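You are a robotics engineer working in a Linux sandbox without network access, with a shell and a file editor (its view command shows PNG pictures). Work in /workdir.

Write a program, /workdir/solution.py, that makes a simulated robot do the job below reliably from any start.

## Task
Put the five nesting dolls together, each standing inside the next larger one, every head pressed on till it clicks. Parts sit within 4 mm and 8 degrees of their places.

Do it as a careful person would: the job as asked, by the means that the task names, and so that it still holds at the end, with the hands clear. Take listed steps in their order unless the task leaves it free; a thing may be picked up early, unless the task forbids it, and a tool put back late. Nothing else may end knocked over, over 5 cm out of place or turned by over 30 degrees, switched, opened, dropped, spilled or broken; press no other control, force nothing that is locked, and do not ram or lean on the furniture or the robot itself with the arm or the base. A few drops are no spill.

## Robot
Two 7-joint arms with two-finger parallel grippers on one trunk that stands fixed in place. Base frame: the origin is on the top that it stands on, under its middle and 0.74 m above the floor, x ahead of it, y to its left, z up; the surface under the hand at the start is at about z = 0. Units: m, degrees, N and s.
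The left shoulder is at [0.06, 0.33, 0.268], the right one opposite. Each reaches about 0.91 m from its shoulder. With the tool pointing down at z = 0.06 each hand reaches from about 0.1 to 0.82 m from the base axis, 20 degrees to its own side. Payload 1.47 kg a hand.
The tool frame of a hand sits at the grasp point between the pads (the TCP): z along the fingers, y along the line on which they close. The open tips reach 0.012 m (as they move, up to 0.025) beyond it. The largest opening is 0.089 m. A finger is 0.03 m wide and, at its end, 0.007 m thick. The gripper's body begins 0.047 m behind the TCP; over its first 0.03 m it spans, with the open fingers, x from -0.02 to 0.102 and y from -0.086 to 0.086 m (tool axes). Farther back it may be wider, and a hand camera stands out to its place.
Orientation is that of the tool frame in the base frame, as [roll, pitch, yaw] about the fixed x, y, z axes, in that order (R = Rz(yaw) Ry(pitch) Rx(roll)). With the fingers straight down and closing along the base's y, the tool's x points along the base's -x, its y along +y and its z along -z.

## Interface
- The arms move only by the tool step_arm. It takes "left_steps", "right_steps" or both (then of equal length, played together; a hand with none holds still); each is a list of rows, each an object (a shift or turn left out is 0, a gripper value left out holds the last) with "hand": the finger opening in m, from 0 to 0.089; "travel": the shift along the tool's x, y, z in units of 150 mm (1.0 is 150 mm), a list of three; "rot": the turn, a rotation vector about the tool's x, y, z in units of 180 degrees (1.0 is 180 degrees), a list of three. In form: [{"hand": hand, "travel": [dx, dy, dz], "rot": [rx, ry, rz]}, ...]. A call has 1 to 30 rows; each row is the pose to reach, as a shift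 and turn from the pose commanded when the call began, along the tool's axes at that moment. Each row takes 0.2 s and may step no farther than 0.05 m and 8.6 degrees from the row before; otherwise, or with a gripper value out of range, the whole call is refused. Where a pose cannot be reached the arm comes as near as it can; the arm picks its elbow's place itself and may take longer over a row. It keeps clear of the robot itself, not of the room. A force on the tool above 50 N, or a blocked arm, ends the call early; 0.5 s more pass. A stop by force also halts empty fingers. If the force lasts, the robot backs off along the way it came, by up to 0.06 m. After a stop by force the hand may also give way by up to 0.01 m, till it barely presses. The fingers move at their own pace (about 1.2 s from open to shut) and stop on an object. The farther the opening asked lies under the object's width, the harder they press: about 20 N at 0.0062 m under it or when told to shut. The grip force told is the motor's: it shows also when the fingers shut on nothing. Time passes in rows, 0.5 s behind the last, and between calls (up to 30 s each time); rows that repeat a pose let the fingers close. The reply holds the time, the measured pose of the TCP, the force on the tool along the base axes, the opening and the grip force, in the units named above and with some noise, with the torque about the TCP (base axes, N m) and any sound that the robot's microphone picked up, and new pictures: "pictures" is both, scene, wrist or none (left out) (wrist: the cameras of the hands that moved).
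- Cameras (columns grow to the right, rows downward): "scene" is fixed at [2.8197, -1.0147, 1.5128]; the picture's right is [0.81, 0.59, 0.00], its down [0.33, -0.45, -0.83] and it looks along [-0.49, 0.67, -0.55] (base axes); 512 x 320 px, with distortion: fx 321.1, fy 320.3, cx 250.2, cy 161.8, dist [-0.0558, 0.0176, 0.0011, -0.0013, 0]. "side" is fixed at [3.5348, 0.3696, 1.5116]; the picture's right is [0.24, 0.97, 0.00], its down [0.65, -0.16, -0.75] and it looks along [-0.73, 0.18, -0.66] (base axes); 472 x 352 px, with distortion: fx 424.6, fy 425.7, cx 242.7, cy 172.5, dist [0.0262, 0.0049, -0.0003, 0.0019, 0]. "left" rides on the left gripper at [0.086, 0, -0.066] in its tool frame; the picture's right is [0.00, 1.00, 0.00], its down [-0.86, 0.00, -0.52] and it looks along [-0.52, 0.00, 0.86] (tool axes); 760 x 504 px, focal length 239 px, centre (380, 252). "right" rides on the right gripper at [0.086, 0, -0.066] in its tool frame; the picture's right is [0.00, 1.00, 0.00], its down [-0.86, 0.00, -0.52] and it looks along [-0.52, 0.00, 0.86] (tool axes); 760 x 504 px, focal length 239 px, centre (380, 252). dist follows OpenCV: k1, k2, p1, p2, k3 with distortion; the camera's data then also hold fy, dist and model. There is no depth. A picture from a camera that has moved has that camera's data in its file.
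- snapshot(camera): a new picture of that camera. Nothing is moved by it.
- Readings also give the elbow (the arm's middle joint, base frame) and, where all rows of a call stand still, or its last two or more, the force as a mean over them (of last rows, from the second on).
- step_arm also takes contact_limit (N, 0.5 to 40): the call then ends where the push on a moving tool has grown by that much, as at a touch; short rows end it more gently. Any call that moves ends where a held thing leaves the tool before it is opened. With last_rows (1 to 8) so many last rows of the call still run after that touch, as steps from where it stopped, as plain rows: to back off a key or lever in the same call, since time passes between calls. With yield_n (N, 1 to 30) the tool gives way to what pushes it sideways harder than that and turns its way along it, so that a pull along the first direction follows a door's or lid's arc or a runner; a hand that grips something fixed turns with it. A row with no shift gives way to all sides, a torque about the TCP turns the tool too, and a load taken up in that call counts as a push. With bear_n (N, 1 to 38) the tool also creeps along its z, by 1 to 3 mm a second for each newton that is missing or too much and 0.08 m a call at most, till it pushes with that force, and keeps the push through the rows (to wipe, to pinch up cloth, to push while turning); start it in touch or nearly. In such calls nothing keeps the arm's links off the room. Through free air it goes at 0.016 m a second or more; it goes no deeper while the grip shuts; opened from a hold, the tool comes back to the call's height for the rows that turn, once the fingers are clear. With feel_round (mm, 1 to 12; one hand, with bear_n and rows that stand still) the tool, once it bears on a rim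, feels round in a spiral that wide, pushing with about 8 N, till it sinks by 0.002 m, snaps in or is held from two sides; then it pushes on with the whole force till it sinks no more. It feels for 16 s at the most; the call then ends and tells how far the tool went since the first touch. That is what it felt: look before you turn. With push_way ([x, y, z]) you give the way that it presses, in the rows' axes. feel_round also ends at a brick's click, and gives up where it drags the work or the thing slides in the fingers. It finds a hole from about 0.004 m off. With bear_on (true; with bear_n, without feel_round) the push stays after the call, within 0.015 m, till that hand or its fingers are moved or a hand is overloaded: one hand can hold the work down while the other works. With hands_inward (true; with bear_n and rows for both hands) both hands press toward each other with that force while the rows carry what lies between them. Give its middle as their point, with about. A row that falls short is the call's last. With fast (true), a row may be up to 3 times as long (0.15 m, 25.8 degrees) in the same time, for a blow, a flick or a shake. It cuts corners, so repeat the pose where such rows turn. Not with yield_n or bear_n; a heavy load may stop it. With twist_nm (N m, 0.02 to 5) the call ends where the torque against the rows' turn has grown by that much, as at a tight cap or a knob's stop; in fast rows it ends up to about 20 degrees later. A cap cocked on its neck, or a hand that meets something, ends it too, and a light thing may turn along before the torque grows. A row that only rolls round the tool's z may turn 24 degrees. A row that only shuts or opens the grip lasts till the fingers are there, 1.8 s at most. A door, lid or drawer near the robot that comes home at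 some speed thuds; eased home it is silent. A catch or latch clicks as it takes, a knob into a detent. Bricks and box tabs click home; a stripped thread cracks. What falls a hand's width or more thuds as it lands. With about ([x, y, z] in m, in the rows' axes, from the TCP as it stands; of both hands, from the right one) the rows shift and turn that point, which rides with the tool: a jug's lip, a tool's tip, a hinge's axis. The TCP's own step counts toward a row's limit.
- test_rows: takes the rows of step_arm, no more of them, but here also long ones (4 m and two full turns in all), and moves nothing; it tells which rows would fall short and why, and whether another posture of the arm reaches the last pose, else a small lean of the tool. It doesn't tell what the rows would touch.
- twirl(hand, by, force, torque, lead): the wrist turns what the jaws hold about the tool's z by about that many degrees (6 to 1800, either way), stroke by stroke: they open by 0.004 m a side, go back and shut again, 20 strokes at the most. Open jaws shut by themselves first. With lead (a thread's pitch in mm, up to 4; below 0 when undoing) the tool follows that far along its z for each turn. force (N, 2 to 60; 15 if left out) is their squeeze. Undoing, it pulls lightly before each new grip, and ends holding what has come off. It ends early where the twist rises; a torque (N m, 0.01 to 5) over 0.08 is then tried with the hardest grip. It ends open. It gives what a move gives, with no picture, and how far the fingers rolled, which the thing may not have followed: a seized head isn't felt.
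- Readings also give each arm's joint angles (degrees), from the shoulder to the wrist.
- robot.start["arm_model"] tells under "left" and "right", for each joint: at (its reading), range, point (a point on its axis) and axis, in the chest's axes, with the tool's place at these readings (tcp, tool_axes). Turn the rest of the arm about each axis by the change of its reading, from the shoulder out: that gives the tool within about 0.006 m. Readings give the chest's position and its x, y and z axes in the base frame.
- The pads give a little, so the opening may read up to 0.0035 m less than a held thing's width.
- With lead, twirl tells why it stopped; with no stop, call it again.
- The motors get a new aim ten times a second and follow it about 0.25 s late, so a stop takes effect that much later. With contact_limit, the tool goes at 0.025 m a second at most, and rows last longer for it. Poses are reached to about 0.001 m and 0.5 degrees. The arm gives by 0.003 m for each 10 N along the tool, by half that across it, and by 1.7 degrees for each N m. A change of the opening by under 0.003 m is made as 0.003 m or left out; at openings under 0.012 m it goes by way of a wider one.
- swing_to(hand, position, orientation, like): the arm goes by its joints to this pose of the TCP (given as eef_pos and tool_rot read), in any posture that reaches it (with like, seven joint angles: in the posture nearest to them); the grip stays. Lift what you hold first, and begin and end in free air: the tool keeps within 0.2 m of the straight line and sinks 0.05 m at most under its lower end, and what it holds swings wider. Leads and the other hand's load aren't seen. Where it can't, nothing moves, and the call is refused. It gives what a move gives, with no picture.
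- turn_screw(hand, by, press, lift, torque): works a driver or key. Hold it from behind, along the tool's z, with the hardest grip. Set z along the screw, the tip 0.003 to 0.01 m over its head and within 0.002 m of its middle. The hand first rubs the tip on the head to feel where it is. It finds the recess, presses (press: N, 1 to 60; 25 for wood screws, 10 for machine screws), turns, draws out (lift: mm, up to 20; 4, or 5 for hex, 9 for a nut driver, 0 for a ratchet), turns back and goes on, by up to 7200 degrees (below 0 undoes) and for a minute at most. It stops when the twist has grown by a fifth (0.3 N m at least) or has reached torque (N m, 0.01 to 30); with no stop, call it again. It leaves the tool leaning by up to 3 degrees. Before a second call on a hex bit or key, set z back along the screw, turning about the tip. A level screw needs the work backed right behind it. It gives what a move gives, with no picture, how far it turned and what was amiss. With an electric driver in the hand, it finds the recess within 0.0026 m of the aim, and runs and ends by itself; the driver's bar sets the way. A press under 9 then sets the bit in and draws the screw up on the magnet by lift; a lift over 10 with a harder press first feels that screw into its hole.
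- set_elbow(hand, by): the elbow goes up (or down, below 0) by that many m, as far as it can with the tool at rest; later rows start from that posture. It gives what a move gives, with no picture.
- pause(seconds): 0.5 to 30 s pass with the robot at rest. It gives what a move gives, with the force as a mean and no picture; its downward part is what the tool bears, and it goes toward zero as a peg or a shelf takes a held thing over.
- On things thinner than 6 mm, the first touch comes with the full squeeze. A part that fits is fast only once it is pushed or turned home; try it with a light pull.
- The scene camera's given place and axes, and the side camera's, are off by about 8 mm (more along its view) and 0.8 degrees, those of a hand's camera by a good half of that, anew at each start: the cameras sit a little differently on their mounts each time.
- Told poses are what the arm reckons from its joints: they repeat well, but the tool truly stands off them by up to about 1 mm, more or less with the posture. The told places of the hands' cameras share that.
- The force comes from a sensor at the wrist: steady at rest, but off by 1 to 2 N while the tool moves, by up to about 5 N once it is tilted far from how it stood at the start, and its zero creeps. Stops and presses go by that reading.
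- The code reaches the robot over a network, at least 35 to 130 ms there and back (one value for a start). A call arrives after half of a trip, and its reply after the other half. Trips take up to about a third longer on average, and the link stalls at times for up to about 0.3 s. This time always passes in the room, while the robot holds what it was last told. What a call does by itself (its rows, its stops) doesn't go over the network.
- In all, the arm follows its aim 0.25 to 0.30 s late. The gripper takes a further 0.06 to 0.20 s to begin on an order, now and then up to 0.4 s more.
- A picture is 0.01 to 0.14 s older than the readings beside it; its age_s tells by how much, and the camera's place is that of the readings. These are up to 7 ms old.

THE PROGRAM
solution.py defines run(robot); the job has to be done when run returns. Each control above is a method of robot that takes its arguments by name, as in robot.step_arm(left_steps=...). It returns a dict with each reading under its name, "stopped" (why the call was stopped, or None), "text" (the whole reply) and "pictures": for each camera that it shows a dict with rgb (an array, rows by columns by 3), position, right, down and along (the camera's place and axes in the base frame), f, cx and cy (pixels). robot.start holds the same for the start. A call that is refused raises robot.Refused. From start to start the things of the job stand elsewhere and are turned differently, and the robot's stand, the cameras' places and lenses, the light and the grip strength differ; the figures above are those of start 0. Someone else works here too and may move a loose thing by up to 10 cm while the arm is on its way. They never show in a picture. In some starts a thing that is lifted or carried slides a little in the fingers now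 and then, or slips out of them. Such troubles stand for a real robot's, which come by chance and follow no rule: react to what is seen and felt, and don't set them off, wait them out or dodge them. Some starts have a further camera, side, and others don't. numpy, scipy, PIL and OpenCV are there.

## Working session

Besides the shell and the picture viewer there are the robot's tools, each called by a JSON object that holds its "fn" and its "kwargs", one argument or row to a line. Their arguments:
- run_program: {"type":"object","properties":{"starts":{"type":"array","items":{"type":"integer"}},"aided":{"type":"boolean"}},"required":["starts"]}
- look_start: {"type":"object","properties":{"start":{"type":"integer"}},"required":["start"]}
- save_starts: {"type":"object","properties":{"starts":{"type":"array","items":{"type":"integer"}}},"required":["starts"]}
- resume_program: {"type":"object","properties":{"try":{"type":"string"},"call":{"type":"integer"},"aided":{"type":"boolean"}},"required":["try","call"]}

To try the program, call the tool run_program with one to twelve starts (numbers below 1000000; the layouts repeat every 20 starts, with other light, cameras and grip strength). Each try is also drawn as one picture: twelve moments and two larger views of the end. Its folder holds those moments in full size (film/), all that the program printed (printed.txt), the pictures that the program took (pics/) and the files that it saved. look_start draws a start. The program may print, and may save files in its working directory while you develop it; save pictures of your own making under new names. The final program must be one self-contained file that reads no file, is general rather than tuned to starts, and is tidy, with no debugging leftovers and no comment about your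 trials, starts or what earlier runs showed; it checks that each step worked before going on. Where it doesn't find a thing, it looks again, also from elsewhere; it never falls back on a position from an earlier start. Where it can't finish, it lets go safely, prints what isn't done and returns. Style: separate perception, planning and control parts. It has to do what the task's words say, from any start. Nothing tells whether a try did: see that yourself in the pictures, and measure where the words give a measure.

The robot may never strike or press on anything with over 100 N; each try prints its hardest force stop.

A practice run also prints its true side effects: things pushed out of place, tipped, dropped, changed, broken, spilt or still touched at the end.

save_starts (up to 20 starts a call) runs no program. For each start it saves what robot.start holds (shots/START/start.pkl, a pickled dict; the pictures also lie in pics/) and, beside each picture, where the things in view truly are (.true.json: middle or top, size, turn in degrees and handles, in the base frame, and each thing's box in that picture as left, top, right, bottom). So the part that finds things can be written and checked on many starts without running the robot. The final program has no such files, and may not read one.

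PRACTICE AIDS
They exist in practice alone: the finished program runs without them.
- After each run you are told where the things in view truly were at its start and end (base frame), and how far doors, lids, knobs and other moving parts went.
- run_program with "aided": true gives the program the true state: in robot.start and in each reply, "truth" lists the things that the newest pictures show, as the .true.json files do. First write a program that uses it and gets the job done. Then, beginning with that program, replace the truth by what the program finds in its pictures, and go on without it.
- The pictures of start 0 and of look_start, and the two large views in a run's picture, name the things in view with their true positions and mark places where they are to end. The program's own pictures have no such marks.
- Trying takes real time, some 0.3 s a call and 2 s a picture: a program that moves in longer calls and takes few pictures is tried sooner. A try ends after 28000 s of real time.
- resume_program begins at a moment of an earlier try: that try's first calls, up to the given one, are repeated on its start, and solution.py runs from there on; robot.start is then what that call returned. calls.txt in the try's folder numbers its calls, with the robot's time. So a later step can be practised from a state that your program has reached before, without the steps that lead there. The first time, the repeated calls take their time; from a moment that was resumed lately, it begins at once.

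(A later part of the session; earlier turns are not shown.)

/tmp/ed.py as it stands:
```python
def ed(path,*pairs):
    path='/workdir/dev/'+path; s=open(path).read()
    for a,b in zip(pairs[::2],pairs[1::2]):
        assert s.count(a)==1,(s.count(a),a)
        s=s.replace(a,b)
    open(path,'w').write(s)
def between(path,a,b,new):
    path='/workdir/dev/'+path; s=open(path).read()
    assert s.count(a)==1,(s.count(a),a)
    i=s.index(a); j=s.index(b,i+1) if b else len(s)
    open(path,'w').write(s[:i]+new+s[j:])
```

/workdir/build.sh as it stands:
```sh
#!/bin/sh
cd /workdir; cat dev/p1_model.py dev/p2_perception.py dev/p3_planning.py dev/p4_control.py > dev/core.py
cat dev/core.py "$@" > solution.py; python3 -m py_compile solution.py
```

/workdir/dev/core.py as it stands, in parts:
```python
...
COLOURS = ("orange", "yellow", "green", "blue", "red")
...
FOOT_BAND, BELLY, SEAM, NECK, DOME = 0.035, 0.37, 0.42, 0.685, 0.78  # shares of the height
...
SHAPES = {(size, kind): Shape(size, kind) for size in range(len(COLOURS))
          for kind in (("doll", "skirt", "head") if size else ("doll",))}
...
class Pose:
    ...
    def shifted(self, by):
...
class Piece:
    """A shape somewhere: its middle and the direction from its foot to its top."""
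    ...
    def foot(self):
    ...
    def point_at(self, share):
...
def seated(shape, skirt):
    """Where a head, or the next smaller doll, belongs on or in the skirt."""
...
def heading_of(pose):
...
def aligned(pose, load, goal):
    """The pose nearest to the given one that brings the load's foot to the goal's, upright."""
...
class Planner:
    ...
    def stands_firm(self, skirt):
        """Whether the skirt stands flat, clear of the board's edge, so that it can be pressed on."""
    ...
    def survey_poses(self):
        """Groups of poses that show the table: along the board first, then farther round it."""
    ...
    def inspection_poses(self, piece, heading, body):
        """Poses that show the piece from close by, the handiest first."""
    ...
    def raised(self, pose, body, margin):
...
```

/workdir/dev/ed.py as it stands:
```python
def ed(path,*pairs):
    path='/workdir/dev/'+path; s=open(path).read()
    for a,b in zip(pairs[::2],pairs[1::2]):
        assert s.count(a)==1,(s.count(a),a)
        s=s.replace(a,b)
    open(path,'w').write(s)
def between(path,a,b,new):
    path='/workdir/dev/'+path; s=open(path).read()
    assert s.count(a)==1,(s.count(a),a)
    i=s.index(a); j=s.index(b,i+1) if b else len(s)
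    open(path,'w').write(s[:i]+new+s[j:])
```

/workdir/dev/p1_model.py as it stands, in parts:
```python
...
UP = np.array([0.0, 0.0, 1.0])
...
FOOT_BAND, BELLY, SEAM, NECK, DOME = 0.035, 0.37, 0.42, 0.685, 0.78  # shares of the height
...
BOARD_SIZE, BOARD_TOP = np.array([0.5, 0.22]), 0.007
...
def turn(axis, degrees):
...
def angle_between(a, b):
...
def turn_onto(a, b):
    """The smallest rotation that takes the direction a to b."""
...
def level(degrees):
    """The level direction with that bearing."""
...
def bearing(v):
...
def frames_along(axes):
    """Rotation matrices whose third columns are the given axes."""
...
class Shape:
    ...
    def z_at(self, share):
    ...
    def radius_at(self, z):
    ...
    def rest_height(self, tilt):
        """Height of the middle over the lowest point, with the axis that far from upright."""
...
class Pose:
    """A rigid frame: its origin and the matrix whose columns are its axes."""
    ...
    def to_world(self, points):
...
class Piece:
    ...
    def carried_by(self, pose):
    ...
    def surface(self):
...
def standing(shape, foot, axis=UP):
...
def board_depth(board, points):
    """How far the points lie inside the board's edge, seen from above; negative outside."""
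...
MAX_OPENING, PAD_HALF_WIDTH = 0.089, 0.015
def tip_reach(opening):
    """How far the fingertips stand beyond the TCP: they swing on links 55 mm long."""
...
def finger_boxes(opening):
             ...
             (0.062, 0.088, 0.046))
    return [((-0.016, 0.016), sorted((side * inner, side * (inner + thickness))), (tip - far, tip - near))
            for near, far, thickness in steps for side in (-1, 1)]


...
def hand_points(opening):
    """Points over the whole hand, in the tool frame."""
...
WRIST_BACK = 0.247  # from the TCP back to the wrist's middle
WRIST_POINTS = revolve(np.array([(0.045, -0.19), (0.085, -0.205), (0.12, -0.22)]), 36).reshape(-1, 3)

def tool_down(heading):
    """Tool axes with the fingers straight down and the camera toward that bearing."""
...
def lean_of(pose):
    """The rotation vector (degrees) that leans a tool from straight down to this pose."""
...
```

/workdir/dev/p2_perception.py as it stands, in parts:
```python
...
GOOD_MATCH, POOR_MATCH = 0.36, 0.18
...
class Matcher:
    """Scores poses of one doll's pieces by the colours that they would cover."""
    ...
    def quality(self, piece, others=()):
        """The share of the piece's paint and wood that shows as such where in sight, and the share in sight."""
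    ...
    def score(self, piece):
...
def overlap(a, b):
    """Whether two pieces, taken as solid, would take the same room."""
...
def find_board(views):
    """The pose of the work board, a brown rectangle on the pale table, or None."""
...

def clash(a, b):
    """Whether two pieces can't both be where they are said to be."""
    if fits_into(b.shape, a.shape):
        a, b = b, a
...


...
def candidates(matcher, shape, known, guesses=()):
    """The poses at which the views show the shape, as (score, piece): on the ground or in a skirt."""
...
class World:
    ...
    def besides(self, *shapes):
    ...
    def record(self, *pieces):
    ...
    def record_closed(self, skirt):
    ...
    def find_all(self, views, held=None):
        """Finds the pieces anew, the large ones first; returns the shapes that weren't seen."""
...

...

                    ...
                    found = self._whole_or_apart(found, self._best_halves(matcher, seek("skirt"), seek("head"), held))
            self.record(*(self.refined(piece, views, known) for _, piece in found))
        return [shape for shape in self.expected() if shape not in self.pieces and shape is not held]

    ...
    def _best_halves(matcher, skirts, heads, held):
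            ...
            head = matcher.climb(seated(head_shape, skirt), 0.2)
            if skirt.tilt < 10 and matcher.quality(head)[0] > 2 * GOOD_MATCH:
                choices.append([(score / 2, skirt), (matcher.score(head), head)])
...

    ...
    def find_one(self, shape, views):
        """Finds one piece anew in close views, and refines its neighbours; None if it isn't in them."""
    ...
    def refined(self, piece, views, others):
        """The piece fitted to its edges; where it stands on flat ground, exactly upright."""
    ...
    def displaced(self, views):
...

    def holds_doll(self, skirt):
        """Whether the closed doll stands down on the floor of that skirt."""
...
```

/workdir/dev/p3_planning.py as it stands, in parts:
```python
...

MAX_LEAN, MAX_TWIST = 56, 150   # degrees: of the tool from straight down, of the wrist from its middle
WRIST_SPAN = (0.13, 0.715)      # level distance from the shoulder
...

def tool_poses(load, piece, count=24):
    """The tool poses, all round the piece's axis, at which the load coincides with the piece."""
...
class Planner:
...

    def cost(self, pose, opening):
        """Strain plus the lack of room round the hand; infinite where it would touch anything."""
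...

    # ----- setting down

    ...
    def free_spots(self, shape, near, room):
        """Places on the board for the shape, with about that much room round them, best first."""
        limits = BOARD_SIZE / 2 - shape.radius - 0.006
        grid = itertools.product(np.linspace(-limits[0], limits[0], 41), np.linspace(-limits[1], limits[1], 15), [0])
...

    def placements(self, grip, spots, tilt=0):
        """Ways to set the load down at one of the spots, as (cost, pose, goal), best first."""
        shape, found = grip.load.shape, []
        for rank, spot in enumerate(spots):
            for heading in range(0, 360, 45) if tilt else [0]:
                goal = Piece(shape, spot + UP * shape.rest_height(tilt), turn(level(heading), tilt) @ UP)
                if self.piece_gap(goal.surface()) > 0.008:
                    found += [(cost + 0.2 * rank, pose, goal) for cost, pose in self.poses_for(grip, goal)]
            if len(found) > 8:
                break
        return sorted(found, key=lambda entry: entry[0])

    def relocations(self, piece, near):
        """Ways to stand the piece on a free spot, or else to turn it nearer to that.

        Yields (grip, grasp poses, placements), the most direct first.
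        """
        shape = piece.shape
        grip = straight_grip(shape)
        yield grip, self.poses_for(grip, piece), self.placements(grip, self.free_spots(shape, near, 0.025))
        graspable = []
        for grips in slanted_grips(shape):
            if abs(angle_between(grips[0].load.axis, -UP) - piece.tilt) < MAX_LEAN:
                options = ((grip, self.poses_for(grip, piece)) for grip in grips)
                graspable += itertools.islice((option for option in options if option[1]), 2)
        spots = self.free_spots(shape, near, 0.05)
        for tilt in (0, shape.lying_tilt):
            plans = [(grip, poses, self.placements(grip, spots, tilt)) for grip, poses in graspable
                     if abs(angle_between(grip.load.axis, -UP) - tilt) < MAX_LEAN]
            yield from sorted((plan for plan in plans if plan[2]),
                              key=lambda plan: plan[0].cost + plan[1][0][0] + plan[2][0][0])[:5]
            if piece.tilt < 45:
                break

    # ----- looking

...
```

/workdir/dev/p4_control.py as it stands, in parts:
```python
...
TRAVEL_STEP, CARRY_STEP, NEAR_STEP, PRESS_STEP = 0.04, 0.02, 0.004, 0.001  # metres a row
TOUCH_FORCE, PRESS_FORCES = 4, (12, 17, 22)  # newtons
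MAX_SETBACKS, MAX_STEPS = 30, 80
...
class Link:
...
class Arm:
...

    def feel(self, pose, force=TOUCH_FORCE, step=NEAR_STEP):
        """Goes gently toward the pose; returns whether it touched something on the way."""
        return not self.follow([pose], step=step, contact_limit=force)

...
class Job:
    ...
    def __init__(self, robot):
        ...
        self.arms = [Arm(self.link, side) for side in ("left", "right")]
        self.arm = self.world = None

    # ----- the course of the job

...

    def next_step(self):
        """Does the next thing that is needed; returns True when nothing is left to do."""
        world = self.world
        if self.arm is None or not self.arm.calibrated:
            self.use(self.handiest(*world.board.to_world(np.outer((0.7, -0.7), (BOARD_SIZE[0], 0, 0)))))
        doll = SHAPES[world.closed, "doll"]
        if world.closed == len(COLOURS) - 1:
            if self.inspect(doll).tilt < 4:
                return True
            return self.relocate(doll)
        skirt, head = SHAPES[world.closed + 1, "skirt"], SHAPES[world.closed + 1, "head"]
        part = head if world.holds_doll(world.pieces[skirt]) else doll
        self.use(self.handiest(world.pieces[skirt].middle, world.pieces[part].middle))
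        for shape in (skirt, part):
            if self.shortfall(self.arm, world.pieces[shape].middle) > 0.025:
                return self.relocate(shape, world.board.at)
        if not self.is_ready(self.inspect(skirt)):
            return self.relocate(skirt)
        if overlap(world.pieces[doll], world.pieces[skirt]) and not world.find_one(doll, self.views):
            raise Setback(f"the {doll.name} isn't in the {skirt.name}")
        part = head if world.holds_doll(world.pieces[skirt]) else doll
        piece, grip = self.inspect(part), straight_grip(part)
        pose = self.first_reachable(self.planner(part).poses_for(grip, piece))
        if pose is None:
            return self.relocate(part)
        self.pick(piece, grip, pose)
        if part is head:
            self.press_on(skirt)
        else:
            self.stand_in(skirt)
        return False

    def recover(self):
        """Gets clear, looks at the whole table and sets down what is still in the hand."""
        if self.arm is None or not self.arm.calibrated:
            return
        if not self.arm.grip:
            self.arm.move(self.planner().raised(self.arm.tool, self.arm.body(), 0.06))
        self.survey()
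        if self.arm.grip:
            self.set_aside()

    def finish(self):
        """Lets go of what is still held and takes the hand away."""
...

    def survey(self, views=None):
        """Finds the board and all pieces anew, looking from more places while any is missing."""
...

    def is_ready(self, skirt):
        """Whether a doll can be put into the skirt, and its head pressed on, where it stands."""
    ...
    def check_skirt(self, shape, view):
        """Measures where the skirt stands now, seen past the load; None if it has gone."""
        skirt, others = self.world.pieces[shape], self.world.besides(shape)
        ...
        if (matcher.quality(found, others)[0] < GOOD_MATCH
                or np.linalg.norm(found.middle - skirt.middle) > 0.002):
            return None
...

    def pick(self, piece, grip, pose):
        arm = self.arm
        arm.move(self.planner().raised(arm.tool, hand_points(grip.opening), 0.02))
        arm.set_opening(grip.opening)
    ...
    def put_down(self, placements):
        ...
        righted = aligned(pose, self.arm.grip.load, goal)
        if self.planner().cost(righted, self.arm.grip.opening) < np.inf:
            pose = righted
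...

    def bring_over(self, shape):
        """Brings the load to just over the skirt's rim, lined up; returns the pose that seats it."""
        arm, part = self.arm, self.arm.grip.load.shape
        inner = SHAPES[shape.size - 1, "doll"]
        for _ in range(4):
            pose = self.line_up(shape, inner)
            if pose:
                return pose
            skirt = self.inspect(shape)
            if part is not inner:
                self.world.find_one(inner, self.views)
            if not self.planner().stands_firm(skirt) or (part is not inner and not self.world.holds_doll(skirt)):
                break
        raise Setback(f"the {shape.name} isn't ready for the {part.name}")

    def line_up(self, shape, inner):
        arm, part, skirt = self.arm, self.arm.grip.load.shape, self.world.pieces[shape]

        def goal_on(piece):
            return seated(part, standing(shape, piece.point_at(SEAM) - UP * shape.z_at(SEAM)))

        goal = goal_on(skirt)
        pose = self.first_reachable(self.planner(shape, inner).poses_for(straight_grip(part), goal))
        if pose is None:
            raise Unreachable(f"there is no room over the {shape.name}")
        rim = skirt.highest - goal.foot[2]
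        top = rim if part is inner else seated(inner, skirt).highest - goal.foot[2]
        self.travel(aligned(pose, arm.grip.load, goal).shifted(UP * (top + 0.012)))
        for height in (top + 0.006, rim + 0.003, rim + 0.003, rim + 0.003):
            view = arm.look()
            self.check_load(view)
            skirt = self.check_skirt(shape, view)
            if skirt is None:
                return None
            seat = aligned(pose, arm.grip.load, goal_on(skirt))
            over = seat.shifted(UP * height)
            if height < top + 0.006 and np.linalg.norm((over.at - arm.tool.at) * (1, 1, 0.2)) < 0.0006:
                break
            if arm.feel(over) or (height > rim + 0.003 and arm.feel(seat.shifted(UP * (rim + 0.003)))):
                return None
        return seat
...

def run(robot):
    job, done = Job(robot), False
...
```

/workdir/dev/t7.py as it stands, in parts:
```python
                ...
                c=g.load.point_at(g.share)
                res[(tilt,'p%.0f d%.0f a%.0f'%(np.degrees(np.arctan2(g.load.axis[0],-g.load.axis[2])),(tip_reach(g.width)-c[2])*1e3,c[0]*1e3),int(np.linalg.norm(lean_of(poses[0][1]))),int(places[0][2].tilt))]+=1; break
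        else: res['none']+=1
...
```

```bash
cd /workdir && cat > /tmp/e.py <<'EOF'
from ed import *
ed('p1_model.py','return [((-0.016, 0.016), sorted(','return [((-PAD_HALF_WIDTH, PAD_HALF_WIDTH), sorted(',
'(side * inner, side * (inner + thickness))), (tip - far, tip - near))\n','(side * inner, side * (inner + thickness))),\n             (tip - far, tip - near)) ',
'            for near, far, thickness in steps for side in (-1, 1)]','for near, far, thickness in steps for side in (-1, 1)]',
'(0.085, -0.205), (0.12, -0.22)]), 36)','(0.085, -0.205), (0.12, -0.22), (0.12, -0.25), (0.12, -0.28)]),\n                       36)')
between('p3_planning.py','MAX_LEAN, MAX_TWIST =','def tool_poses(','''MAX_LEAN, MAX_TWIST = 68, 150   # degrees: of the tool from straight down, of the wrist from its middle
WRIST_SPAN = (0.13, 0.715)      # level distance from the shoulder
EASY_SPAN = (0.22, 0.68)
FINGER_PLAY = 0.007             # between each open finger and the piece
GROUND_CLEARANCE, MIN_CLEARANCE, AMPLE_CLEARANCE = 0.001, 0.003, 0.015
# A piece that is let go at this tilt, or this far over the ground, still comes to stand by itself.
RIGHTING_TILT, MAX_FALL = {"doll": 14, "skirt": 20, "head": 30}, 0.005


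@dataclass(frozen=True, eq=False)
class Grip:
    """How a piece sits between the pads: its pose in the tool frame, where it is held and its width there."""
    load: Piece
    share: float
    width: float
    cost: float = 0.0

    @property
    def opening(self):
        return min(self.width + 2 * FINGER_PLAY, MAX_OPENING)

    def upward(self, tilt):
        """The upward direction in the tool frame when the load has that tilt and the tool leans least."""
        return turn((0, 1 if self.load.axis[0] > 0 else -1, 0), tilt) @ self.load.axis

    def stance(self, tilt):
        """With the load on flat ground at that tilt: the tool's lean and the hand's height over the ground."""
        up = self.upward(tilt)
        ground = self.load.middle @ up - self.load.shape.rest_height(tilt)
        return angle_between(up, -UP), np.min(hand_points(self.width) @ up) - ground

    def pinches_shoulder(self):
        """Whether the pads, meant for the dome, would meet the wider part below it first."""
        load = self.load
        points = Pose(load.foot, frames_along(load.axis)).to_world(load.shape.mesh[0].reshape(-1, 3))
        x, y, z = points.T
        return np.any((np.abs(y) > self.width / 2 + 0.0007) & (np.abs(x) < PAD_HALF_WIDTH) & (z < tip_reach(self.width)))


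def make_grip(shape, share, pitch, depth, aside, cost=0.0):
    """A grip at that share of the height: `depth` inside the tips, `aside` from the pads' middle."""
    width = 2 * shape.radius_at(shape.z_at(share))
    axis = turn((0, 1, 0), pitch) @ -UP
    contact = np.array([aside, 0, tip_reach(width) - depth])
    return Grip(standing(shape, contact - axis * shape.z_at(share), axis), share, width, cost)


def straight_grip(shape):
    """The grip along a piece's axis: round the belly of a skirt, else round the dome."""
    if shape.kind == "skirt":
        return make_grip(shape, BELLY, 0, 0.008, 0)
    return make_grip(shape, DOME, 0, max((DOME - NECK) * shape.full_height, 0.0035), 0)


@functools.lru_cache(maxsize=None)
def slanted_grips(shape):
    """Grips across a piece's axis, for turning it over; one list for each pitch."""
    share, lists = DOME if shape.kind == "head" else BELLY, []
    for pitch in (*range(-160, -10, 5), *range(15, 165, 5)):
        grips = []
        for depth, aside in itertools.product((0.012, 0.008, 0.006, 0.0045, 0.0035), np.linspace(-0.0105, 0.0105, 11)):
            cost = 0.003 / depth + 0.002 / (PAD_HALF_WIDTH - abs(aside))
            grips.append(make_grip(shape, share, pitch, depth, aside, cost))
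        lists.append([grip for grip in grips if share == BELLY or not grip.pinches_shoulder()])
    return lists


def turnings(piece):
    """Ways to stand a piece up, or else to lay it down elsewhere: (grip, tilt at the end), best first."""
    shape, rated = piece.shape, []
    ends = [(share * RIGHTING_TILT[shape.kind], 0.6 * share ** 2) for share in (0, 0.4, 0.7, 1)]
    if piece.tilt > 45:
        ends.append((shape.lying_tilt + 25 * (piece.tilt > 135), 10))
    for grips in slanted_grips(shape):
        stances = [(grip, *grip.stance(piece.tilt)) for grip in grips]
        for tilt, doubt in ends:
            options = []
            for grip, lean, height in stances:
                if lean < MAX_LEAN and height > GROUND_CLEARANCE:
                    last_lean, last_height = grip.stance(tilt)
                    fall = max(0, GROUND_CLEARANCE - last_height)
                    if last_lean < MAX_LEAN and fall < MAX_FALL:
                        cost = grip.cost + doubt + 0.6 * fall / MAX_FALL + 0.0004 / height
                        options.append((cost + (lean / 80) ** 3 + (last_lean / 80) ** 3, grip, tilt))
            rated += sorted(options, key=lambda option: option[0])[:9:4]
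    return [(grip, tilt) for _, grip, tilt in sorted(rated, key=lambda option: option[0])]


''')
between('p3_planning.py','    def cost(self, pose, opening):','    # ----- setting down','''    def ground_gap(self, points):
        return np.min(points[:, 2] - BOARD_TOP * (board_depth(self.board, points) > -0.003))

    def cost(self, pose, grip):
        """Strain plus the lack of room round the hand; infinite where it would touch anything."""
        strain = self.strain(pose)
        if strain == np.inf:
            return strain
        hand = pose.to_world(hand_points(grip.opening))
        points = np.vstack([hand, pose.to_world(WRIST_POINTS)])
        # A piece that was measured a little under the ground shows where the ground is.
        ground = np.clip(self.ground_gap(pose.to_world(grip.load.surface())), -0.002, 0)
        if self.ground_gap(np.vstack([points, pose.to_world(hand_points(grip.width))])) < ground + GROUND_CLEARANCE / 2:
            return np.inf
        clearance = min(self.piece_gap(points), (self.pillar_gap(hand) + 0.004) / 2)
        return np.inf if clearance < MIN_CLEARANCE else strain + 2 * max(0, 1 - clearance / AMPLE_CLEARANCE) ** 2

    def poses_for(self, grip, piece):
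        """The possible tool poses that have the piece in that grip, as (cost, pose), best first."""
        rated = [(self.cost(pose, grip), pose) for pose in tool_poses(grip.load, piece)
                 if piece.tilt < 45 or abs(pose.axes[2, 1]) < 0.3]
        return sorted((entry for entry in rated if entry[0] < np.inf), key=lambda entry: entry[0])

''')
between('p3_planning.py','    def placements(self','    # ----- looking','''    def placements(self, grip, spots, tilt=0):
        """Ways to set the load down at one of the spots, as (cost, pose, goal), best first.

        What is laid on its side is laid across the arm's reach, where it is easiest to stand up later.
        """
        shape, found = grip.load.shape, []
        height = shape.rest_height(tilt) + max(0, GROUND_CLEARANCE - grip.stance(tilt)[1])
        for rank, spot in enumerate(spots):
            for heading in range(0, 360, 15):
                axes = tool_down(heading) @ turn_onto(grip.upward(tilt), -UP)
                pose = Pose(spot + UP * height - axes @ grip.load.middle, axes)
                goal = grip.load.carried_by(pose)
                cost = self.cost(pose, grip) + 0.2 * rank
                if tilt > 45:
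                    cost += 3 * abs(goal.axis @ level(bearing(spot - self.shoulder)))
                if cost < np.inf and self.piece_gap(goal.surface()) > 0.008:
                    found.append((cost, pose, goal))
            if len(found) > 16:
                break
        return sorted(found, key=lambda entry: entry[0])

    def relocations(self, piece, near):
        """Ways to stand the piece on a free spot, or else to turn it nearer to that.

        Yields (grip, grasp poses, placements), the most direct first.
        """
        grip = straight_grip(piece.shape)
        yield grip, self.poses_for(grip, piece), self.placements(grip, self.free_spots(piece.shape, near, 0.025))
        spots = self.free_spots(piece.shape, near, 0.05)
        for grip, tilt in turnings(piece):
            poses = self.poses_for(grip, piece)
            if poses:
                yield grip, poses, self.placements(grip, spots, tilt)

''')
ed('p3_planning.py','limits = BOARD_SIZE / 2 - shape.radius - 0.006','limits = BOARD_SIZE / 2 - shape.radius - 0.3 * room')
ed('p4_control.py','cost(righted, self.arm.grip.opening)','cost(righted, self.arm.grip)')
ed('t7.py',"int(places[0][2].tilt))]","int(np.linalg.norm(lean_of(places[0][1]))),round(places[0][2].tilt),round(places[0][2].lowest*1e3-7))]")
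EOF
./py /tmp/e.py && ./build.sh dev/p9_debug.py && ./py dev/t7.py
```

```text
orange doll 0.4s {(106, 'p105 d6 a0', 1, 0, 106, 0): 2, (106, 'p-40 d4 a-8', 65, 30, 10, 5): 3, (106, 'p105 d6 a0', 0, 0, 106, 0): 3}
yellow doll 0.5s {(106, 'p65 d6 a2', 40, 59, 6, 0): 3, (106, 'p105 d12 a0', 0, 0, 106, 0): 1, (106, 'p105 d8 a0', 14, 0, 106, 0): 1, (106, 'p130 d6 a-6', 27, 23, 106, 0): 1, (106, 'p-50 d6 a-4', 55, 44, 6, 0): 2}
yellow skirt 0.6s {'none': 1, (84, 'p40 d8 a6', 43, 31, 8, 0): 1, (84, 'p55 d6 a4', 28, 47, 8, 0): 1, (84, 'p-50 d6 a-4', 34, 42, 8, 0): 2, (84, 'p40 d8 a6', 44, 31, 8, 0): 1, (84, 'p80 d8 a0', 3, 65, 14, 0): 1, (180, 'p-130 d5 a-10', 50, 21, 109, 0): 1}
yellow head 0.3s {'none': 3, (106, 'p95 d3 a-8', 10, 65, 30, 0): 2, (106, 'p-40 d4 a-8', 66, 27, 12, 0): 1, (106, 'p95 d3 a-8', 11, 65, 30, 0): 2}
green doll 0.6s {(104, 'p-45 d12 a-4', 59, 45, 0, 0): 2, (104, 'p75 d12 a8', 28, 65, 10, 0): 1, (104, 'p60 d12 a4', 44, 54, 6, 0): 2, 'none': 1, (104, 'p70 d12 a2', 34, 64, 6, 0): 1, (104, 'p150 d8 a-6', 47, 45, 104, 0): 1}
green skirt 0.7s {(84, 'p50 d12 a4', 34, 42, 8, 0): 1, (84, 'p40 d12 a4', 43, 39, 0, 0): 2, (84, 'p120 d8 a-6', 38, 35, 84, 0): 1, (84, 'p65 d12 a6', 18, 57, 8, 0): 1, (84, 'p-40 d12 a-4', 44, 39, 0, 0): 1, (84, 'p85 d12 a4', 14, 65, 20, 0): 1, (180, 'p140 d5 a10', 40, 30, 109, 0): 1}
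green head 0.2s {(106, 'p85 d5 a-6', 20, 64, 21, 0): 4, (106, 'p85 d5 a-6', 21, 64, 21, 0): 2, (106, 'p-45 d3 a-6', 60, 32, 12, 0): 1, (106, 'p-40 d4 a-6', 65, 39, 0, 0): 1}
blue doll 0.5s {(104, 'p60 d12 a0', 44, 54, 6, 0): 1, (104, 'p-50 d12 a0', 54, 50, 0, 0): 4, (104, 'p-50 d12 a-6', 55, 44, 6, 0): 1, (104, 'p-50 d12 a0', 53, 50, 0, 0): 2}
blue skirt 0.6s {(84, 'p-45 d12 a0', 38, 45, 0, 0): 1, (84, 'p-45 d12 a0', 39, 45, 0, 0): 2, 'none': 1, (84, 'p50 d12 a0', 34, 42, 8, 0): 1, (84, 'p-50 d12 a0', 33, 42, 8, 0): 1, (84, 'p50 d12 a0', 33, 42, 8, 0): 1, (180, 'p155 d6 a8', 25, 45, 109, 0): 1}
blue head 0.3s {(104, 'p-40 d6 a-4', 64, 39, 0, 0): 3, (104, 'p-50 d5 a-2', 54, 38, 12, 0): 1, 'none': 1, (104, 'p85 d8 a-6', 19, 64, 21, 0): 1, (104, 'p-40 d6 a-4', 63, 39, 0, 0): 2}
red doll 0.5s {(102, 'p-50 d12 a0', 53, 50, 0, 0): 4, (102, 'p-50 d12 a0', 52, 50, 0, 0): 1, (102, 'p-50 d12 a0', 51, 50, 0, 0): 1, (102, 'p60 d12 a0', 41, 54, 6, 0): 1, (102, 'p-65 d12 a0', 39, 55, 10, 0): 1}
red skirt 0.5s {(80, 'p40 d12 a0', 40, 39, 0, 0): 3, (80, 'p40 d12 a0', 39, 39, 0, 0): 2, (80, 'p40 d12 a0', 41, 39, 0, 0): 2, (180, 'p145 d6 a8', 34, 40, 105, 0): 1}
red head 0.3s {(104, 'p-60 d6 a2', 44, 47, 12, 0): 7, (104, 'p75 d8 a-4', 29, 63, 12, 0): 1}
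```

```bash
cd /workdir && cat > /tmp/e.py <<'EOF'
from ed import *
ed('p2_perception.py',
'''def clash(a, b):
    """Whether two pieces can't both be where they are said to be."""
''','''def caps(head, skirt):
    """Whether the one is the other's head and lies loose on its mouth."""
    return ((head.shape.kind, skirt.shape.kind) == ("head", "skirt") and head.shape.size == skirt.shape.size
            and angle_between(head.axis, skirt.axis) < 35
            and np.linalg.norm(head.foot - skirt.point_at(SEAM)) < 0.6 * skirt.shape.radius + 0.003)


def clash(a, b):
    """Whether two pieces can't both be where they are said to be."""
    if caps(a, b) or caps(b, a):
        return False
''',
'''            self.record(*(self.refined(piece, views, known) for _, piece in found))
''','''            self.record(*(self.refined(piece, views, known + [other for _, other in found if other is not piece])
                          for _, piece in found))
            if size == self.closed + 1 and self.is_capped():
                self.record(seated(SHAPES[self.closed, "doll"], self.pieces[SHAPES[size, "skirt"]]))
                break
''',
'if skirt.tilt < 10 and matcher.quality(head)[0] > 2 * GOOD_MATCH:','if skirt.tilt < 10 and caps(head, skirt) and matcher.quality(head)[0] > 1.6 * GOOD_MATCH:',
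'''    def holds_doll(self, skirt):''','''    def is_capped(self):
        """Whether the head that is next in turn lies loose on its skirt."""
        head, skirt = (self.pieces.get(SHAPES[self.closed + 1, kind]) for kind in ("head", "skirt"))
        return bool(head and skirt) and caps(head, skirt)

    def holds_doll(self, skirt):''')
between('p4_control.py','    def next_step(self):','    def finish(self):','''    def next_step(self):
        """Does the next thing that is needed; returns True when nothing is left to do."""
        world = self.world
        if self.arm is None or not self.arm.calibrated:
            self.use(self.handiest(*world.board.to_world(np.outer((0.7, -0.7), (BOARD_SIZE[0], 0, 0)))))
        doll = SHAPES[world.closed, "doll"]
        if world.closed == len(COLOURS) - 1:
            return self.inspect(doll).tilt < 4 or self.relocate(doll)
        skirt, head = SHAPES[world.closed + 1, "skirt"], SHAPES[world.closed + 1, "head"]
        part = head if world.holds_doll(world.pieces[skirt]) else doll
        self.use(self.handiest(world.pieces[skirt].middle, world.pieces[part].middle))
        for shape in (skirt, part):
            if self.shortfall(self.arm, world.pieces[shape].middle) > 0.025:
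                return self.relocate(shape, world.board.at)
        if not world.is_capped():
            piece = self.inspect(skirt)
            if overlap(world.pieces[doll], piece) and not world.find_one(doll, self.views):
                raise Setback(f"the {doll.name} isn't in the {skirt.name}")
            if not self.is_ready(piece):
                return self.relocate(skirt)
            part = head if world.holds_doll(piece) else doll
        piece, grip = self.inspect(part), straight_grip(part)
        pose = self.first_reachable(self.planner(part, *[doll] * world.is_capped()).poses_for(grip, piece))
        if pose is None:
            return self.relocate(part)
        self.pick(piece, grip, pose)
        return self.press_on(skirt) if part is head else self.stand_in(skirt)

    def recover(self):
        """Gets clear, sets down what is still in the hand and looks at the whole table."""
        if self.arm is None or not self.arm.calibrated:
            return
        if self.arm.grip:
            try:
                self.set_aside()
            except Setback:
                if self.arm.grip:
                    self.survey(thorough=False)
                    self.set_aside()
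        self.arm.move(self.planner().raised(self.arm.tool.shifted(0.03 * UP), self.arm.body(), 0.06))
        self.survey()

''')
between('p4_control.py','    def survey(self','    def is_ready','''    def survey(self, views=None, thorough=True):
        """Finds the board and all pieces anew; if thorough, looks from more places while any is missing."""
        self.inspected = None
        groups = self.planner().survey_poses()
        first = next(groups)
        views = views or self.look_from(first)
        for more in (*groups, None):
            self.world.board = find_board(views) or self.world.board
            missing = self.world.find_all(views, self.arm.grip and self.arm.grip.load.shape)
            if not missing or not thorough:
                return
            views += self.look_from(more or [])
        raise Setback("not found: " + ", ".join(shape.name for shape in missing))

    def inspect(self, shape):
        """Measures a piece from two places close by, following it if it has been moved."""
        for _ in range(3):
            if shape not in self.world.pieces:
                break
            expected = self.world.pieces[shape]
            if self.inspected == (self.arm, expected):
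                return expected
            rated = self.planner(shape).poses_for(straight_grip(shape), expected)
            heading = heading_of(rated[0][1]) if rated else bearing(expected.middle - self.arm.shoulder)
            self.views = self.look_from(self.planner().inspection_poses(expected, heading, self.arm.body())[:16], 2)
            if not self.views:
                raise Unreachable(f"the {shape.name} can't be seen from close by")
            piece = self.world.find_one(shape, self.views)
            if piece is None or not all(self.world.find_one(other, self.views)
                                        for other in self.world.displaced(self.views)):
                self.survey()
            elif np.linalg.norm(piece.middle - expected.middle) < 0.02:
                self.inspected = self.arm, piece
                return piece
        raise Setback(f"the {shape.name} doesn't stay where it was seen")

''')
ed('p4_control.py','''        self.arm = self.world = None
''','''        self.arm = self.world = None
        self.views, self.inspected = [], None  # the latest close views, and the arm and piece while they are fresh
''',
'''    def pick(self, piece, grip, pose):
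        arm = self.arm
''','''    def pick(self, piece, grip, pose):
        arm, self.inspected = self.arm, None
''')
between('p4_control.py','    def bring_over(','def run(robot)','''    def bring_over(self, shape):
        """Brings the load to just over the skirt's rim, lined up; returns the pose that seats it."""
        part, inner = self.arm.grip.load.shape, SHAPES[shape.size - 1, "doll"]
        for _ in range(4):
            pose = self.line_up(shape, inner)
            if pose:
                return pose
            self.inspected = None
            skirt = self.inspect(shape)
            self.inspected = None
            if not self.planner().stands_firm(skirt):
                break
            if part is not inner and not (self.world.find_one(inner, self.views) and self.world.holds_doll(skirt)):
                break
        raise Setback(f"the {shape.name} isn't ready for the {part.name}")

    def line_up(self, shape, inner):
        """One try at that, by sight; None if the skirt isn't as expected or the load touches it early."""
        arm, part, skirt = self.arm, self.arm.grip.load.shape, self.world.pieces[shape]

        def goal_on(piece):
            return seated(part, standing(shape, piece.point_at(SEAM) - UP * shape.z_at(SEAM)))

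        goal = goal_on(skirt)
        pose = self.first_reachable(self.planner(shape, inner).poses_for(straight_grip(part), goal))
        if pose is None:
            raise Unreachable(f"there is no room over the {shape.name}")
        rim = skirt.highest - goal.foot[2]
        top = rim if part is inner else seated(inner, skirt).highest - goal.foot[2]
        self.travel(aligned(pose, arm.grip.load, goal).shifted(UP * (top + 0.012)))
        for heights in ((top + 0.008, rim + 0.004), (rim + 0.003,), (rim + 0.003,), (rim + 0.003,)):
            view = arm.look()
            self.check_load(view)
            skirt = self.check_skirt(shape, view)
            if skirt is None:
                return None
            seat = aligned(pose, arm.grip.load, goal_on(skirt))
            error = np.linalg.norm((seat.at - arm.tool.at)[:2])
            if arm.feel(*(seat.shifted(UP * height) for height in heights)):
                return arm.tool if self.link.heard_click() else None
            if len(heights) == 1 and error < 0.001:
                break
        return seat

    def stand_in(self, shape):
        """Lowers the held doll onto the floor of the skirt and lets go."""
        self.link.sounds.clear()
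        seat = self.bring_over(shape)
        tips_over_rim = seat.at[2] - tip_reach(self.arm.opening) - self.world.pieces[shape].highest
        end = seat.shifted(UP * max(-0.001, 0.001 - tips_over_rim))
        self.arm.feel(end.shifted(0.005 * UP), step=0.003) or self.arm.feel(end, step=PRESS_STEP)
        if self.arm.tool.at[2] > end.at[2] + 0.008:
            self.arm.move(self.planner().raised(self.arm.tool, self.arm.body(), 0.01), NEAR_STEP)
            raise Setback(f"the doll didn't go down into the {shape.name}")
        self.release()

    def press_on(self, shape):
        """Presses the held head onto the skirt until it clicks, and lets go.

        Each further try is firmer and a little to one side, the way that the camera judges least well.
        """
        arm = self.arm
        self.link.sounds.clear()
        try:
            for force, aside in PRESS_TRIES:
                seat = self.bring_over(shape)
                shift = seat.axes[:, 0] * aside
                arm.feel(arm.tool.shifted(shift), seat.shifted(shift - UP * (0.003 + 0.0005 * force)),
                         force=force, step=PRESS_STEP)
                if self.link.heard_click():
                    return self.release()
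                arm.move(seat.shifted(UP * 0.012), NEAR_STEP)
        finally:
            if self.link.heard_click():
                self.world.record_closed(self.world.pieces[shape])
        raise Setback(f"the head didn't click onto the {shape.name}")


''')
ed('p4_control.py','TOUCH_FORCE, PRESS_FORCES = 4, (12, 17, 22)  # newtons','TOUCH_FORCE = 4\nPRESS_TRIES = ((12, 0), (15, 0.0015), (18, -0.0015), (22, 0))  # newtons, metres aside',
'''    def feel(self, pose, force=TOUCH_FORCE, step=NEAR_STEP):
        """Goes gently toward the pose; returns whether it touched something on the way."""
        return not self.follow([pose], step=step, contact_limit=force)''','''    def feel(self, *poses, force=TOUCH_FORCE, step=NEAR_STEP):
        """Goes gently through the poses; returns whether it touched something on the way."""
        return not self.follow(*([pose] for pose in poses), step=step, contact_limit=force)''',
'''        """Measures where the skirt stands now, seen past the load; None if it has gone."""''','''        """Measures where the skirt stands now, seen past the load; None if it or a neighbour has gone."""''',
'''                or np.linalg.norm(found.middle - skirt.middle) > 0.002):''','''                or np.linalg.norm(found.middle - skirt.middle) > 0.0025 or self.world.displaced([view])):''')
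EOF
./py /tmp/e.py && ./build.sh dev/p9_debug.py
```

```text
(no output)
```

{"fn": "run_program", "kwargs": {
  "starts": [7,9,0],
  "aided": true
}}

```text
start 7: the program crashed; ended at 75 s after 43 calls; force stops 0; side effects: none; picture: runs/010_start7/film.png
truly, at the start (base frame, m): red doll skirt middle [0.316, 0.049, 0.036], turned -17.0 degrees; blue doll skirt middle [0.395, -0.15, 0.029], turned 32.0 degrees; green doll skirt middle [0.202, 0.224, 0.024], turned -100.0 degrees; yellow doll skirt middle [0.261, -0.004, 0.02], turned -156.0 degrees; orange baby doll middle [0.302, 0.174, 0.009], turned 138.0 degrees; yellow doll head middle [0.439, -0.033, 0.021], turned -133.0 degrees; green doll head middle [0.339, -0.096, 0.027], turned 10.0 degrees; blue doll head middle [0.198, 0.076, 0.034], turned 67.0 degrees; red doll head middle [0.06, 0.191, 0.036], turned -126.0 degrees; brown work board middle [0.286, -0.011, 0.004], turned 135.0 degrees
truly, at the end (base frame, m): red doll skirt middle [0.316, 0.049, 0.036], turned -17.0 degrees; blue doll skirt middle [0.395, -0.15, 0.029], turned 32.0 degrees; green doll skirt middle [0.202, 0.224, 0.024], turned -100.0 degrees; yellow doll skirt middle [0.261, -0.004, 0.02], turned -156.0 degrees; orange baby doll middle [0.302, 0.174, 0.009], turned 138.0 degrees; yellow doll head middle [0.439, -0.033, 0.021], turned -133.0 degrees; green doll head middle [0.339, -0.096, 0.027], turned 10.0 degrees; blue doll head middle [0.198, 0.076, 0.034], turned 67.0 degrees; red doll head middle [0.06, 0.191, 0.036], turned -126.0 degrees; brown work board middle [0.286, -0.011, 0.004], turned 135.0 degrees
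Traceback (most recent call last):
  File "solution.py", line 1903, in run
    try: _run(_Rob(robot))
         ~~~~^^^^^^^^^^^^^
  File "solution.py", line 1829, in run
    done = job.run()
  File "solution.py", line 1424, in run
    if self.next_step():
       ~~~~~~~~~~~~~~^^
  File "solution.py", line 1469, in next_step
    pose = self.first_reachable(self.planner(part, *[doll] * world.is_capped()).poses_for(grip, piece))
                                                    ~~~~~~~^~~~~~~~~~~~~~~~~~~
TypeError: can't multiply sequence by non-int of type 'numpy.bool'

start 9: the program crashed; ended at 160 s after 108 calls; force stops 0; side effects: none; picture: runs/010_start9/film.png
truly, at the start (base frame, m): red doll skirt middle [0.499, 0.036, 0.036], turned 158.0 degrees; blue doll skirt middle [0.194, -0.067, 0.029], turned 45.0 degrees; green doll skirt middle [0.677, 0.194, 0.017], turned -31.0 degrees; yellow doll skirt middle [0.379, -0.048, 0.02], turned 3.0 degrees; orange baby doll middle [0.343, -0.081, 0.022], turned 97.0 degrees; yellow doll head middle [0.407, -0.129, 0.011], turned 30.0 degrees; green doll head middle [0.203, -0.168, 0.024], turned 145.0 degrees; blue doll head middle [0.431, 0.086, 0.034], turned 62.0 degrees; red doll head middle [0.549, 0.13, 0.043], turned 145.0 degrees; brown work board middle [0.378, 0.032, 0.004], turned 45.0 degrees
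truly, at the end (base frame, m): red doll skirt middle [0.499, 0.036, 0.036], turned 158.0 degrees; blue doll skirt middle [0.194, -0.067, 0.029], turned 45.0 degrees; green doll skirt middle [0.677, 0.194, 0.017], turned -31.0 degrees; yellow doll skirt middle [0.379, -0.048, 0.02], turned 3.0 degrees; orange baby doll middle [0.38, -0.049, 0.026], turned 89.0 degrees; yellow doll head middle [0.338, -0.111, 0.021], turned 44.0 degrees; green doll head middle [0.202, -0.168, 0.024], turned 145.0 degrees; blue doll head middle [0.431, 0.086, 0.034], turned 62.0 degrees; red doll head middle [0.549, 0.13, 0.043], turned 145.0 degrees; brown work board middle [0.378, 0.032, 0.004], turned 45.0 degrees
Traceback (most recent call last):
  File "solution.py", line 1903, in run
    try: _run(_Rob(robot))
         ~~~~^^^^^^^^^^^^^
  File "solution.py", line 1829, in run
    done = job.run()
  File "solution.py", line 1424, in run
    if self.next_step():
       ~~~~~~~~~~~~~~^^
  File "solution.py", line 1469, in next_step
    pose = self.first_reachable(self.planner(part, *[doll] * world.is_capped()).poses_for(grip, piece))
                                                    ~~~~~~~^~~~~~~~~~~~~~~~~~~
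TypeError: can't multiply sequence by non-int of type 'numpy.bool'

start 0: the program ran to its end; ended at 260 s after 198 calls; force stops 0; side effects: none; picture: runs/010_start0/film.png
truly, at the start (base frame, m): red doll skirt middle [0.424, -0.115, 0.036], turned -128.0 degrees; blue doll skirt middle [0.515, -0.23, 0.029], turned 115.0 degrees; green doll skirt middle [0.17, 0.17, 0.017], turned -95.0 degrees; yellow doll skirt middle [0.466, 0.003, 0.014], turned 140.0 degrees; orange baby doll middle [0.323, 0.084, 0.022], turned 115.0 degrees; yellow doll head middle [0.363, -0.079, 0.021], turned 29.0 degrees; green doll head middle [0.55, -0.129, 0.027], turned 40.0 degrees; blue doll head middle [0.27, -0.007, 0.034], turned -84.0 degrees; red doll head middle [0.109, 0.052, 0.04], turned -61.0 degrees; brown work board middle [0.357, -0.081, 0.004], turned 135.0 degrees
truly, at the end (base frame, m): red doll skirt middle [0.424, -0.115, 0.036], turned -128.0 degrees; blue doll skirt middle [0.515, -0.23, 0.029], turned 115.0 degrees; green doll skirt middle [0.17, 0.17, 0.017], turned -95.0 degrees; yellow doll skirt middle [0.466, 0.003, 0.014], turned 140.0 degrees; orange baby doll middle [0.323, 0.084, 0.022], turned 115.0 degrees; yellow doll head middle [0.363, -0.079, 0.021], turned 29.0 degrees; green doll head middle [0.55, -0.129, 0.027], turned 40.0 degrees; blue doll head middle [0.27, -0.007, 0.034], turned -84.0 degrees; red doll head middle [0.109, 0.052, 0.04], turned -61.0 degrees; brown work board middle [0.357, -0.081, 0.004], turned 135.0 degrees
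Looking again: the arm has no way to a pose.
Looking again: the arm has no way to a pose.
Looking again: the arm has no way to a pose.
Looking again: the arm has no way to a pose.
Looking again: the arm has no way to a pose.
Looking again: the arm has no way to a pose.
Looking again: the arm has no way to a pose.
Looking again: the arm has no way to a pose.
Not done: the yellow doll isn't filled and closed, the green doll isn't filled and closed, the blue doll isn't filled and closed, the red doll isn't filled and closed.
```

```bash
cd /workdir; ./lg 010_start7 15 | grep -v '^ [Fr~ti]' | head; echo; ./lg 010_start9 15 | head -48; echo; ./lg 010_start0 15 75; tail -qn1 runs/010*/log.txt
```

```text
#29 survey []#4
#29 find_all -> missing []#0 board <[286.7 -9.6 7. ] h135 l0>
#29 use right
#29 inspect yellow skirt
#35 find_one -> yellow skirt[261. -3.2 20.4] t0.0 (err[0. 0.8 0.4] T0)
#37 inspect orange doll
#43 find_one -> orange doll[301.2 173.9 8.4] t89.9 (err[-0.8 -0.1 -0.6] T90)
Traceback (most recent call last):

#29 survey []#4
#29 find_all -> missing []#0 board <[379.1 31.3 7. ] h45 l0>
#29 use left
#29 inspect yellow skirt
#36 find_one -> yellow skirt[378.8 -48.1 20. ] t0.0 (err[-0.2 -0.1 -0. ] T0)
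#38 inspect orange doll
#44 find_one -> orange doll[341.7 -80.8 21.6] t0.0 (err[-1.3 0.2 -0.4] T0)
#45 pick orange doll[341.7 -80.8 21.6] t0.0 (err[-1.3 0.2 -0.4] T0) grip(p0 foot[0. 0. 44.8]) <[341.7 -80.8 51.5] h-45 l0>
#52 stand_in yellow skirt
#56 check_load -> grip(p0 foot[-0.3 0. 45.4]) orange doll[379.2 -47.8 59.4] t0.3 (err[-0.8 0.2 -0.6] T2)
#56 check_skirt -> yellow skirt[379.1 -48.2 20. ] t0.0 (err[0.1 -0.2 -0. ] T0)
#58 check_load -> grip(p0 foot[-0.2 0. 45.6]) orange doll[378.4 -48.3 51.1] t0.4 (err[-1.6 0.7 -0.9] T2)
#58 check_skirt -> yellow skirt[379. -48.4 20. ] t0.0 (err[0. -0.4 -0. ] T0)
#61 release
#63 use left
#63 inspect yellow skirt
#69 find_one -> yellow skirt[378.8 -48.2 20.2] t0.0 (err[-0.2 -0.2 0.2] T0)
#69 find_one -> orange doll[377.5 -49.1 26.9] t9.6 (err[-2.5 -0.1 0.9] T0)
#71 inspect yellow head
#77 find_one -> yellow head[406.9 -129.1 11.4] t103.5 (err[-0.1 -0.1 0.4] T107)
#77 relocate yellow head
#77 use left
#77 inspect yellow head
#79 pick yellow head[406.9 -129.1 11.4] t103.5 (err[-0.1 -0.1 0.4] T107) grip(p95 foot[-25.6 0. 19. ]) <[415.3 -141. 29.6] h-55 l8>
#86 put_down []#17
#90 check_load -> grip(p95 foot[-25.9 0.2 17.9]) yellow head[341.5 -118.1 38.2] t30.2 (err[-0.5 0.9 2.2] T32)
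#92 t140.5 [0.3354, -0.1085, 0.048] F [0.7, 0.0, 0.7] w 0.0202 27.6 stopped in row 5 (left hand): the force on the tool changed by as much as was asked; the c [] [44, 46, 12, 144, -3, -74, -10]
#92 release
#94 use left
#94 inspect yellow skirt
#100 find_one -> yellow skirt[378.7 -48.1 20.4] t0.0 (err[-0.3 -0.1 0.4] T0)
#100 find_one -> orange doll[377.6 -48.8 27. ] t9.1 (err[-2.4 0.2 1. ] T0)
#102 inspect yellow head
#108 find_one -> yellow head[339.9 -115.1 29. ] t17.7 (err[1.9 -4.1 8. ] T0)
Traceback (most recent call last):
 File "solution.py", line 1903, in run
 try: _run(_Rob(robot))
 ~~~~^^^^^^^^^^^^^
 File "solution.py", line 1829, in run
 done = job.run()
 File "solution.py", line 1424, in run
 if self.next_step():
 ~~~~~~~~~~~~~~^^
 File "solution.py", line 1469, in next_step
 pose = self.first_reachable(self.planner(part, *[doll] * world.is_capped()).poses_for(grip, piece))
 ~~~~~~~^~~~~~~~~~~~~~~~~~~
TypeError: can't multiply sequence by non-int of type 'numpy.bool'


#29 survey []#4
#29 find_all -> missing []#0 board <[358. -80.4 7. ] h135 l0>
#29 use right
#29 inspect yellow skirt
#35 find_one -> yellow skirt[465. 2.6 13.9] t82.3 (err[-1. -0.4 -0.1] T82)
#35 relocate yellow skirt
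#35 use right
#35 inspect yellow skirt
#37 pick yellow skirt[465. 2.6 13.9] t82.3 (err[-1. -0.4 -0.1] T82) grip(p40 foot[-5.1 0. 30.4]) <[473.6 10.5 31.2] h43 l42>
 test: right hand would fall short: row 2, 3 (row 2: the arm is stretched; short by 0.003 m and 3.0 degrees; no clear posture reaches the last pose from here; it does with the tool turned by [10.0, -11.0, 0.
 test: right hand would fall short: row 2, 3 (row 2: the arm is stretched; short by 0.004 m and 3.0 degrees; no clear posture reaches the last pose from here; it does with the tool turned by [10.0, -11.0, 0.
 test: right hand would fall short: row 3, 4 (row 3: the arm is stretched; short by 0.007 m and 4.0 degrees; no clear posture reaches the last pose from here; it does with the tool turned by [10.0, -11.0, 0.
!! Looking again: the arm has no way to a pose.
#42 recover
#43 survey
#52 find_all -> missing []#0 board <[358.4 -80.1 7. ] h135 l0>
#52 use right
#52 inspect yellow skirt
#58 find_one -> yellow skirt[465.1 2.3 13.6] t82.4 (err[-0.9 -0.7 -0.4] T82)
#58 relocate yellow skirt
#58 use right
#58 inspect yellow skirt
#60 pick yellow skirt[465.1 2.3 13.6] t82.4 (err[-0.9 -0.7 -0.4] T82) grip(p40 foot[-5.1 0. 30.4]) <[473.7 10.2 30.9] h42 l42>
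 test: right hand would fall short: row 2, 3 (row 2: the arm is stretched; short by 0.002 m and 4.0 degrees; no clear posture reaches the last pose from here; it does with the tool turned by [10.0, -11.0, 0.
 test: right hand would fall short: row 2, 3 (row 2: the arm is stretched; short by 0.004 m and 4.0 degrees; no clear posture reaches the last pose from here; it does with the tool turned by [10.0, -11.0, 0.
 test: right hand would fall short: row 3, 4 (row 3: the arm is stretched; short by 0.007 m and 4.0 degrees; no clear posture reaches the last pose from here; it does with the tool turned by [10.0, -11.0, 0.
!! Looking again: the arm has no way to a pose.
#64 recover
#65 survey
#74 find_all -> missing []#0 board <[358.1 -80.1 7. ] h135 l0>
#74 use right
#74 inspect yellow skirt
real 363 cpu 54 pictures 46
real 103 cpu 16 pictures 13
real 219 cpu 22 pictures 26
```

```bash
cd /workdir && cat > /tmp/a.py <<'EOF'
from rp import *
R=Run('010_start9'); V=[R.view(R.idx(n)) for n in (105,108)]; w=R.world(R.idx(105)); sh=SHAPES[1,'head']; print('guess',f(w.pieces[sh]))
others=w.besides(sh); c=candidates(Matcher(1,V,others),sh,others,[w.pieces[sh]])
for s,p in sorted(c,key=lambda x:-x[0])[:6]: print(int(s),f(p),'->',f(w.refined(p,V,others)))
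p=w.find_one(sh,V); t=Piece(sh,np.array([.338,-.111,.021]),UP); print(Matcher(1,V,others).score(t))
mont([drawe(v,q,50,4) for q in (p,t) for v in V],'/workdir/v/a.png',4)
EOF
./py /tmp/a.py
```

```text
guess yellow head[ 341.3 -119.3   29. ] t30.1
2223 yellow head[ 340.6 -115.1   29.4] t23.5 -> yellow head[ 339.9 -115.1   29. ] t17.7
2105 yellow head[ 336.  -108.4   19.2] t7.3 -> yellow head[ 336.5 -109.6   21.2] t0.0
2030 yellow head[ 334.7 -113.8   14.3] t88.3 -> yellow head[ 334.3 -112.    11.3] t94.2
2018 yellow head[ 334.2 -113.4   13.7] t83.6 -> yellow head[ 333.4 -111.    10.5] t94.7
1954 yellow head[ 340.5 -110.    14. ] t91.5 -> yellow head[ 338.2 -107.8    9. ] t98.3
1875.0428796935992
```

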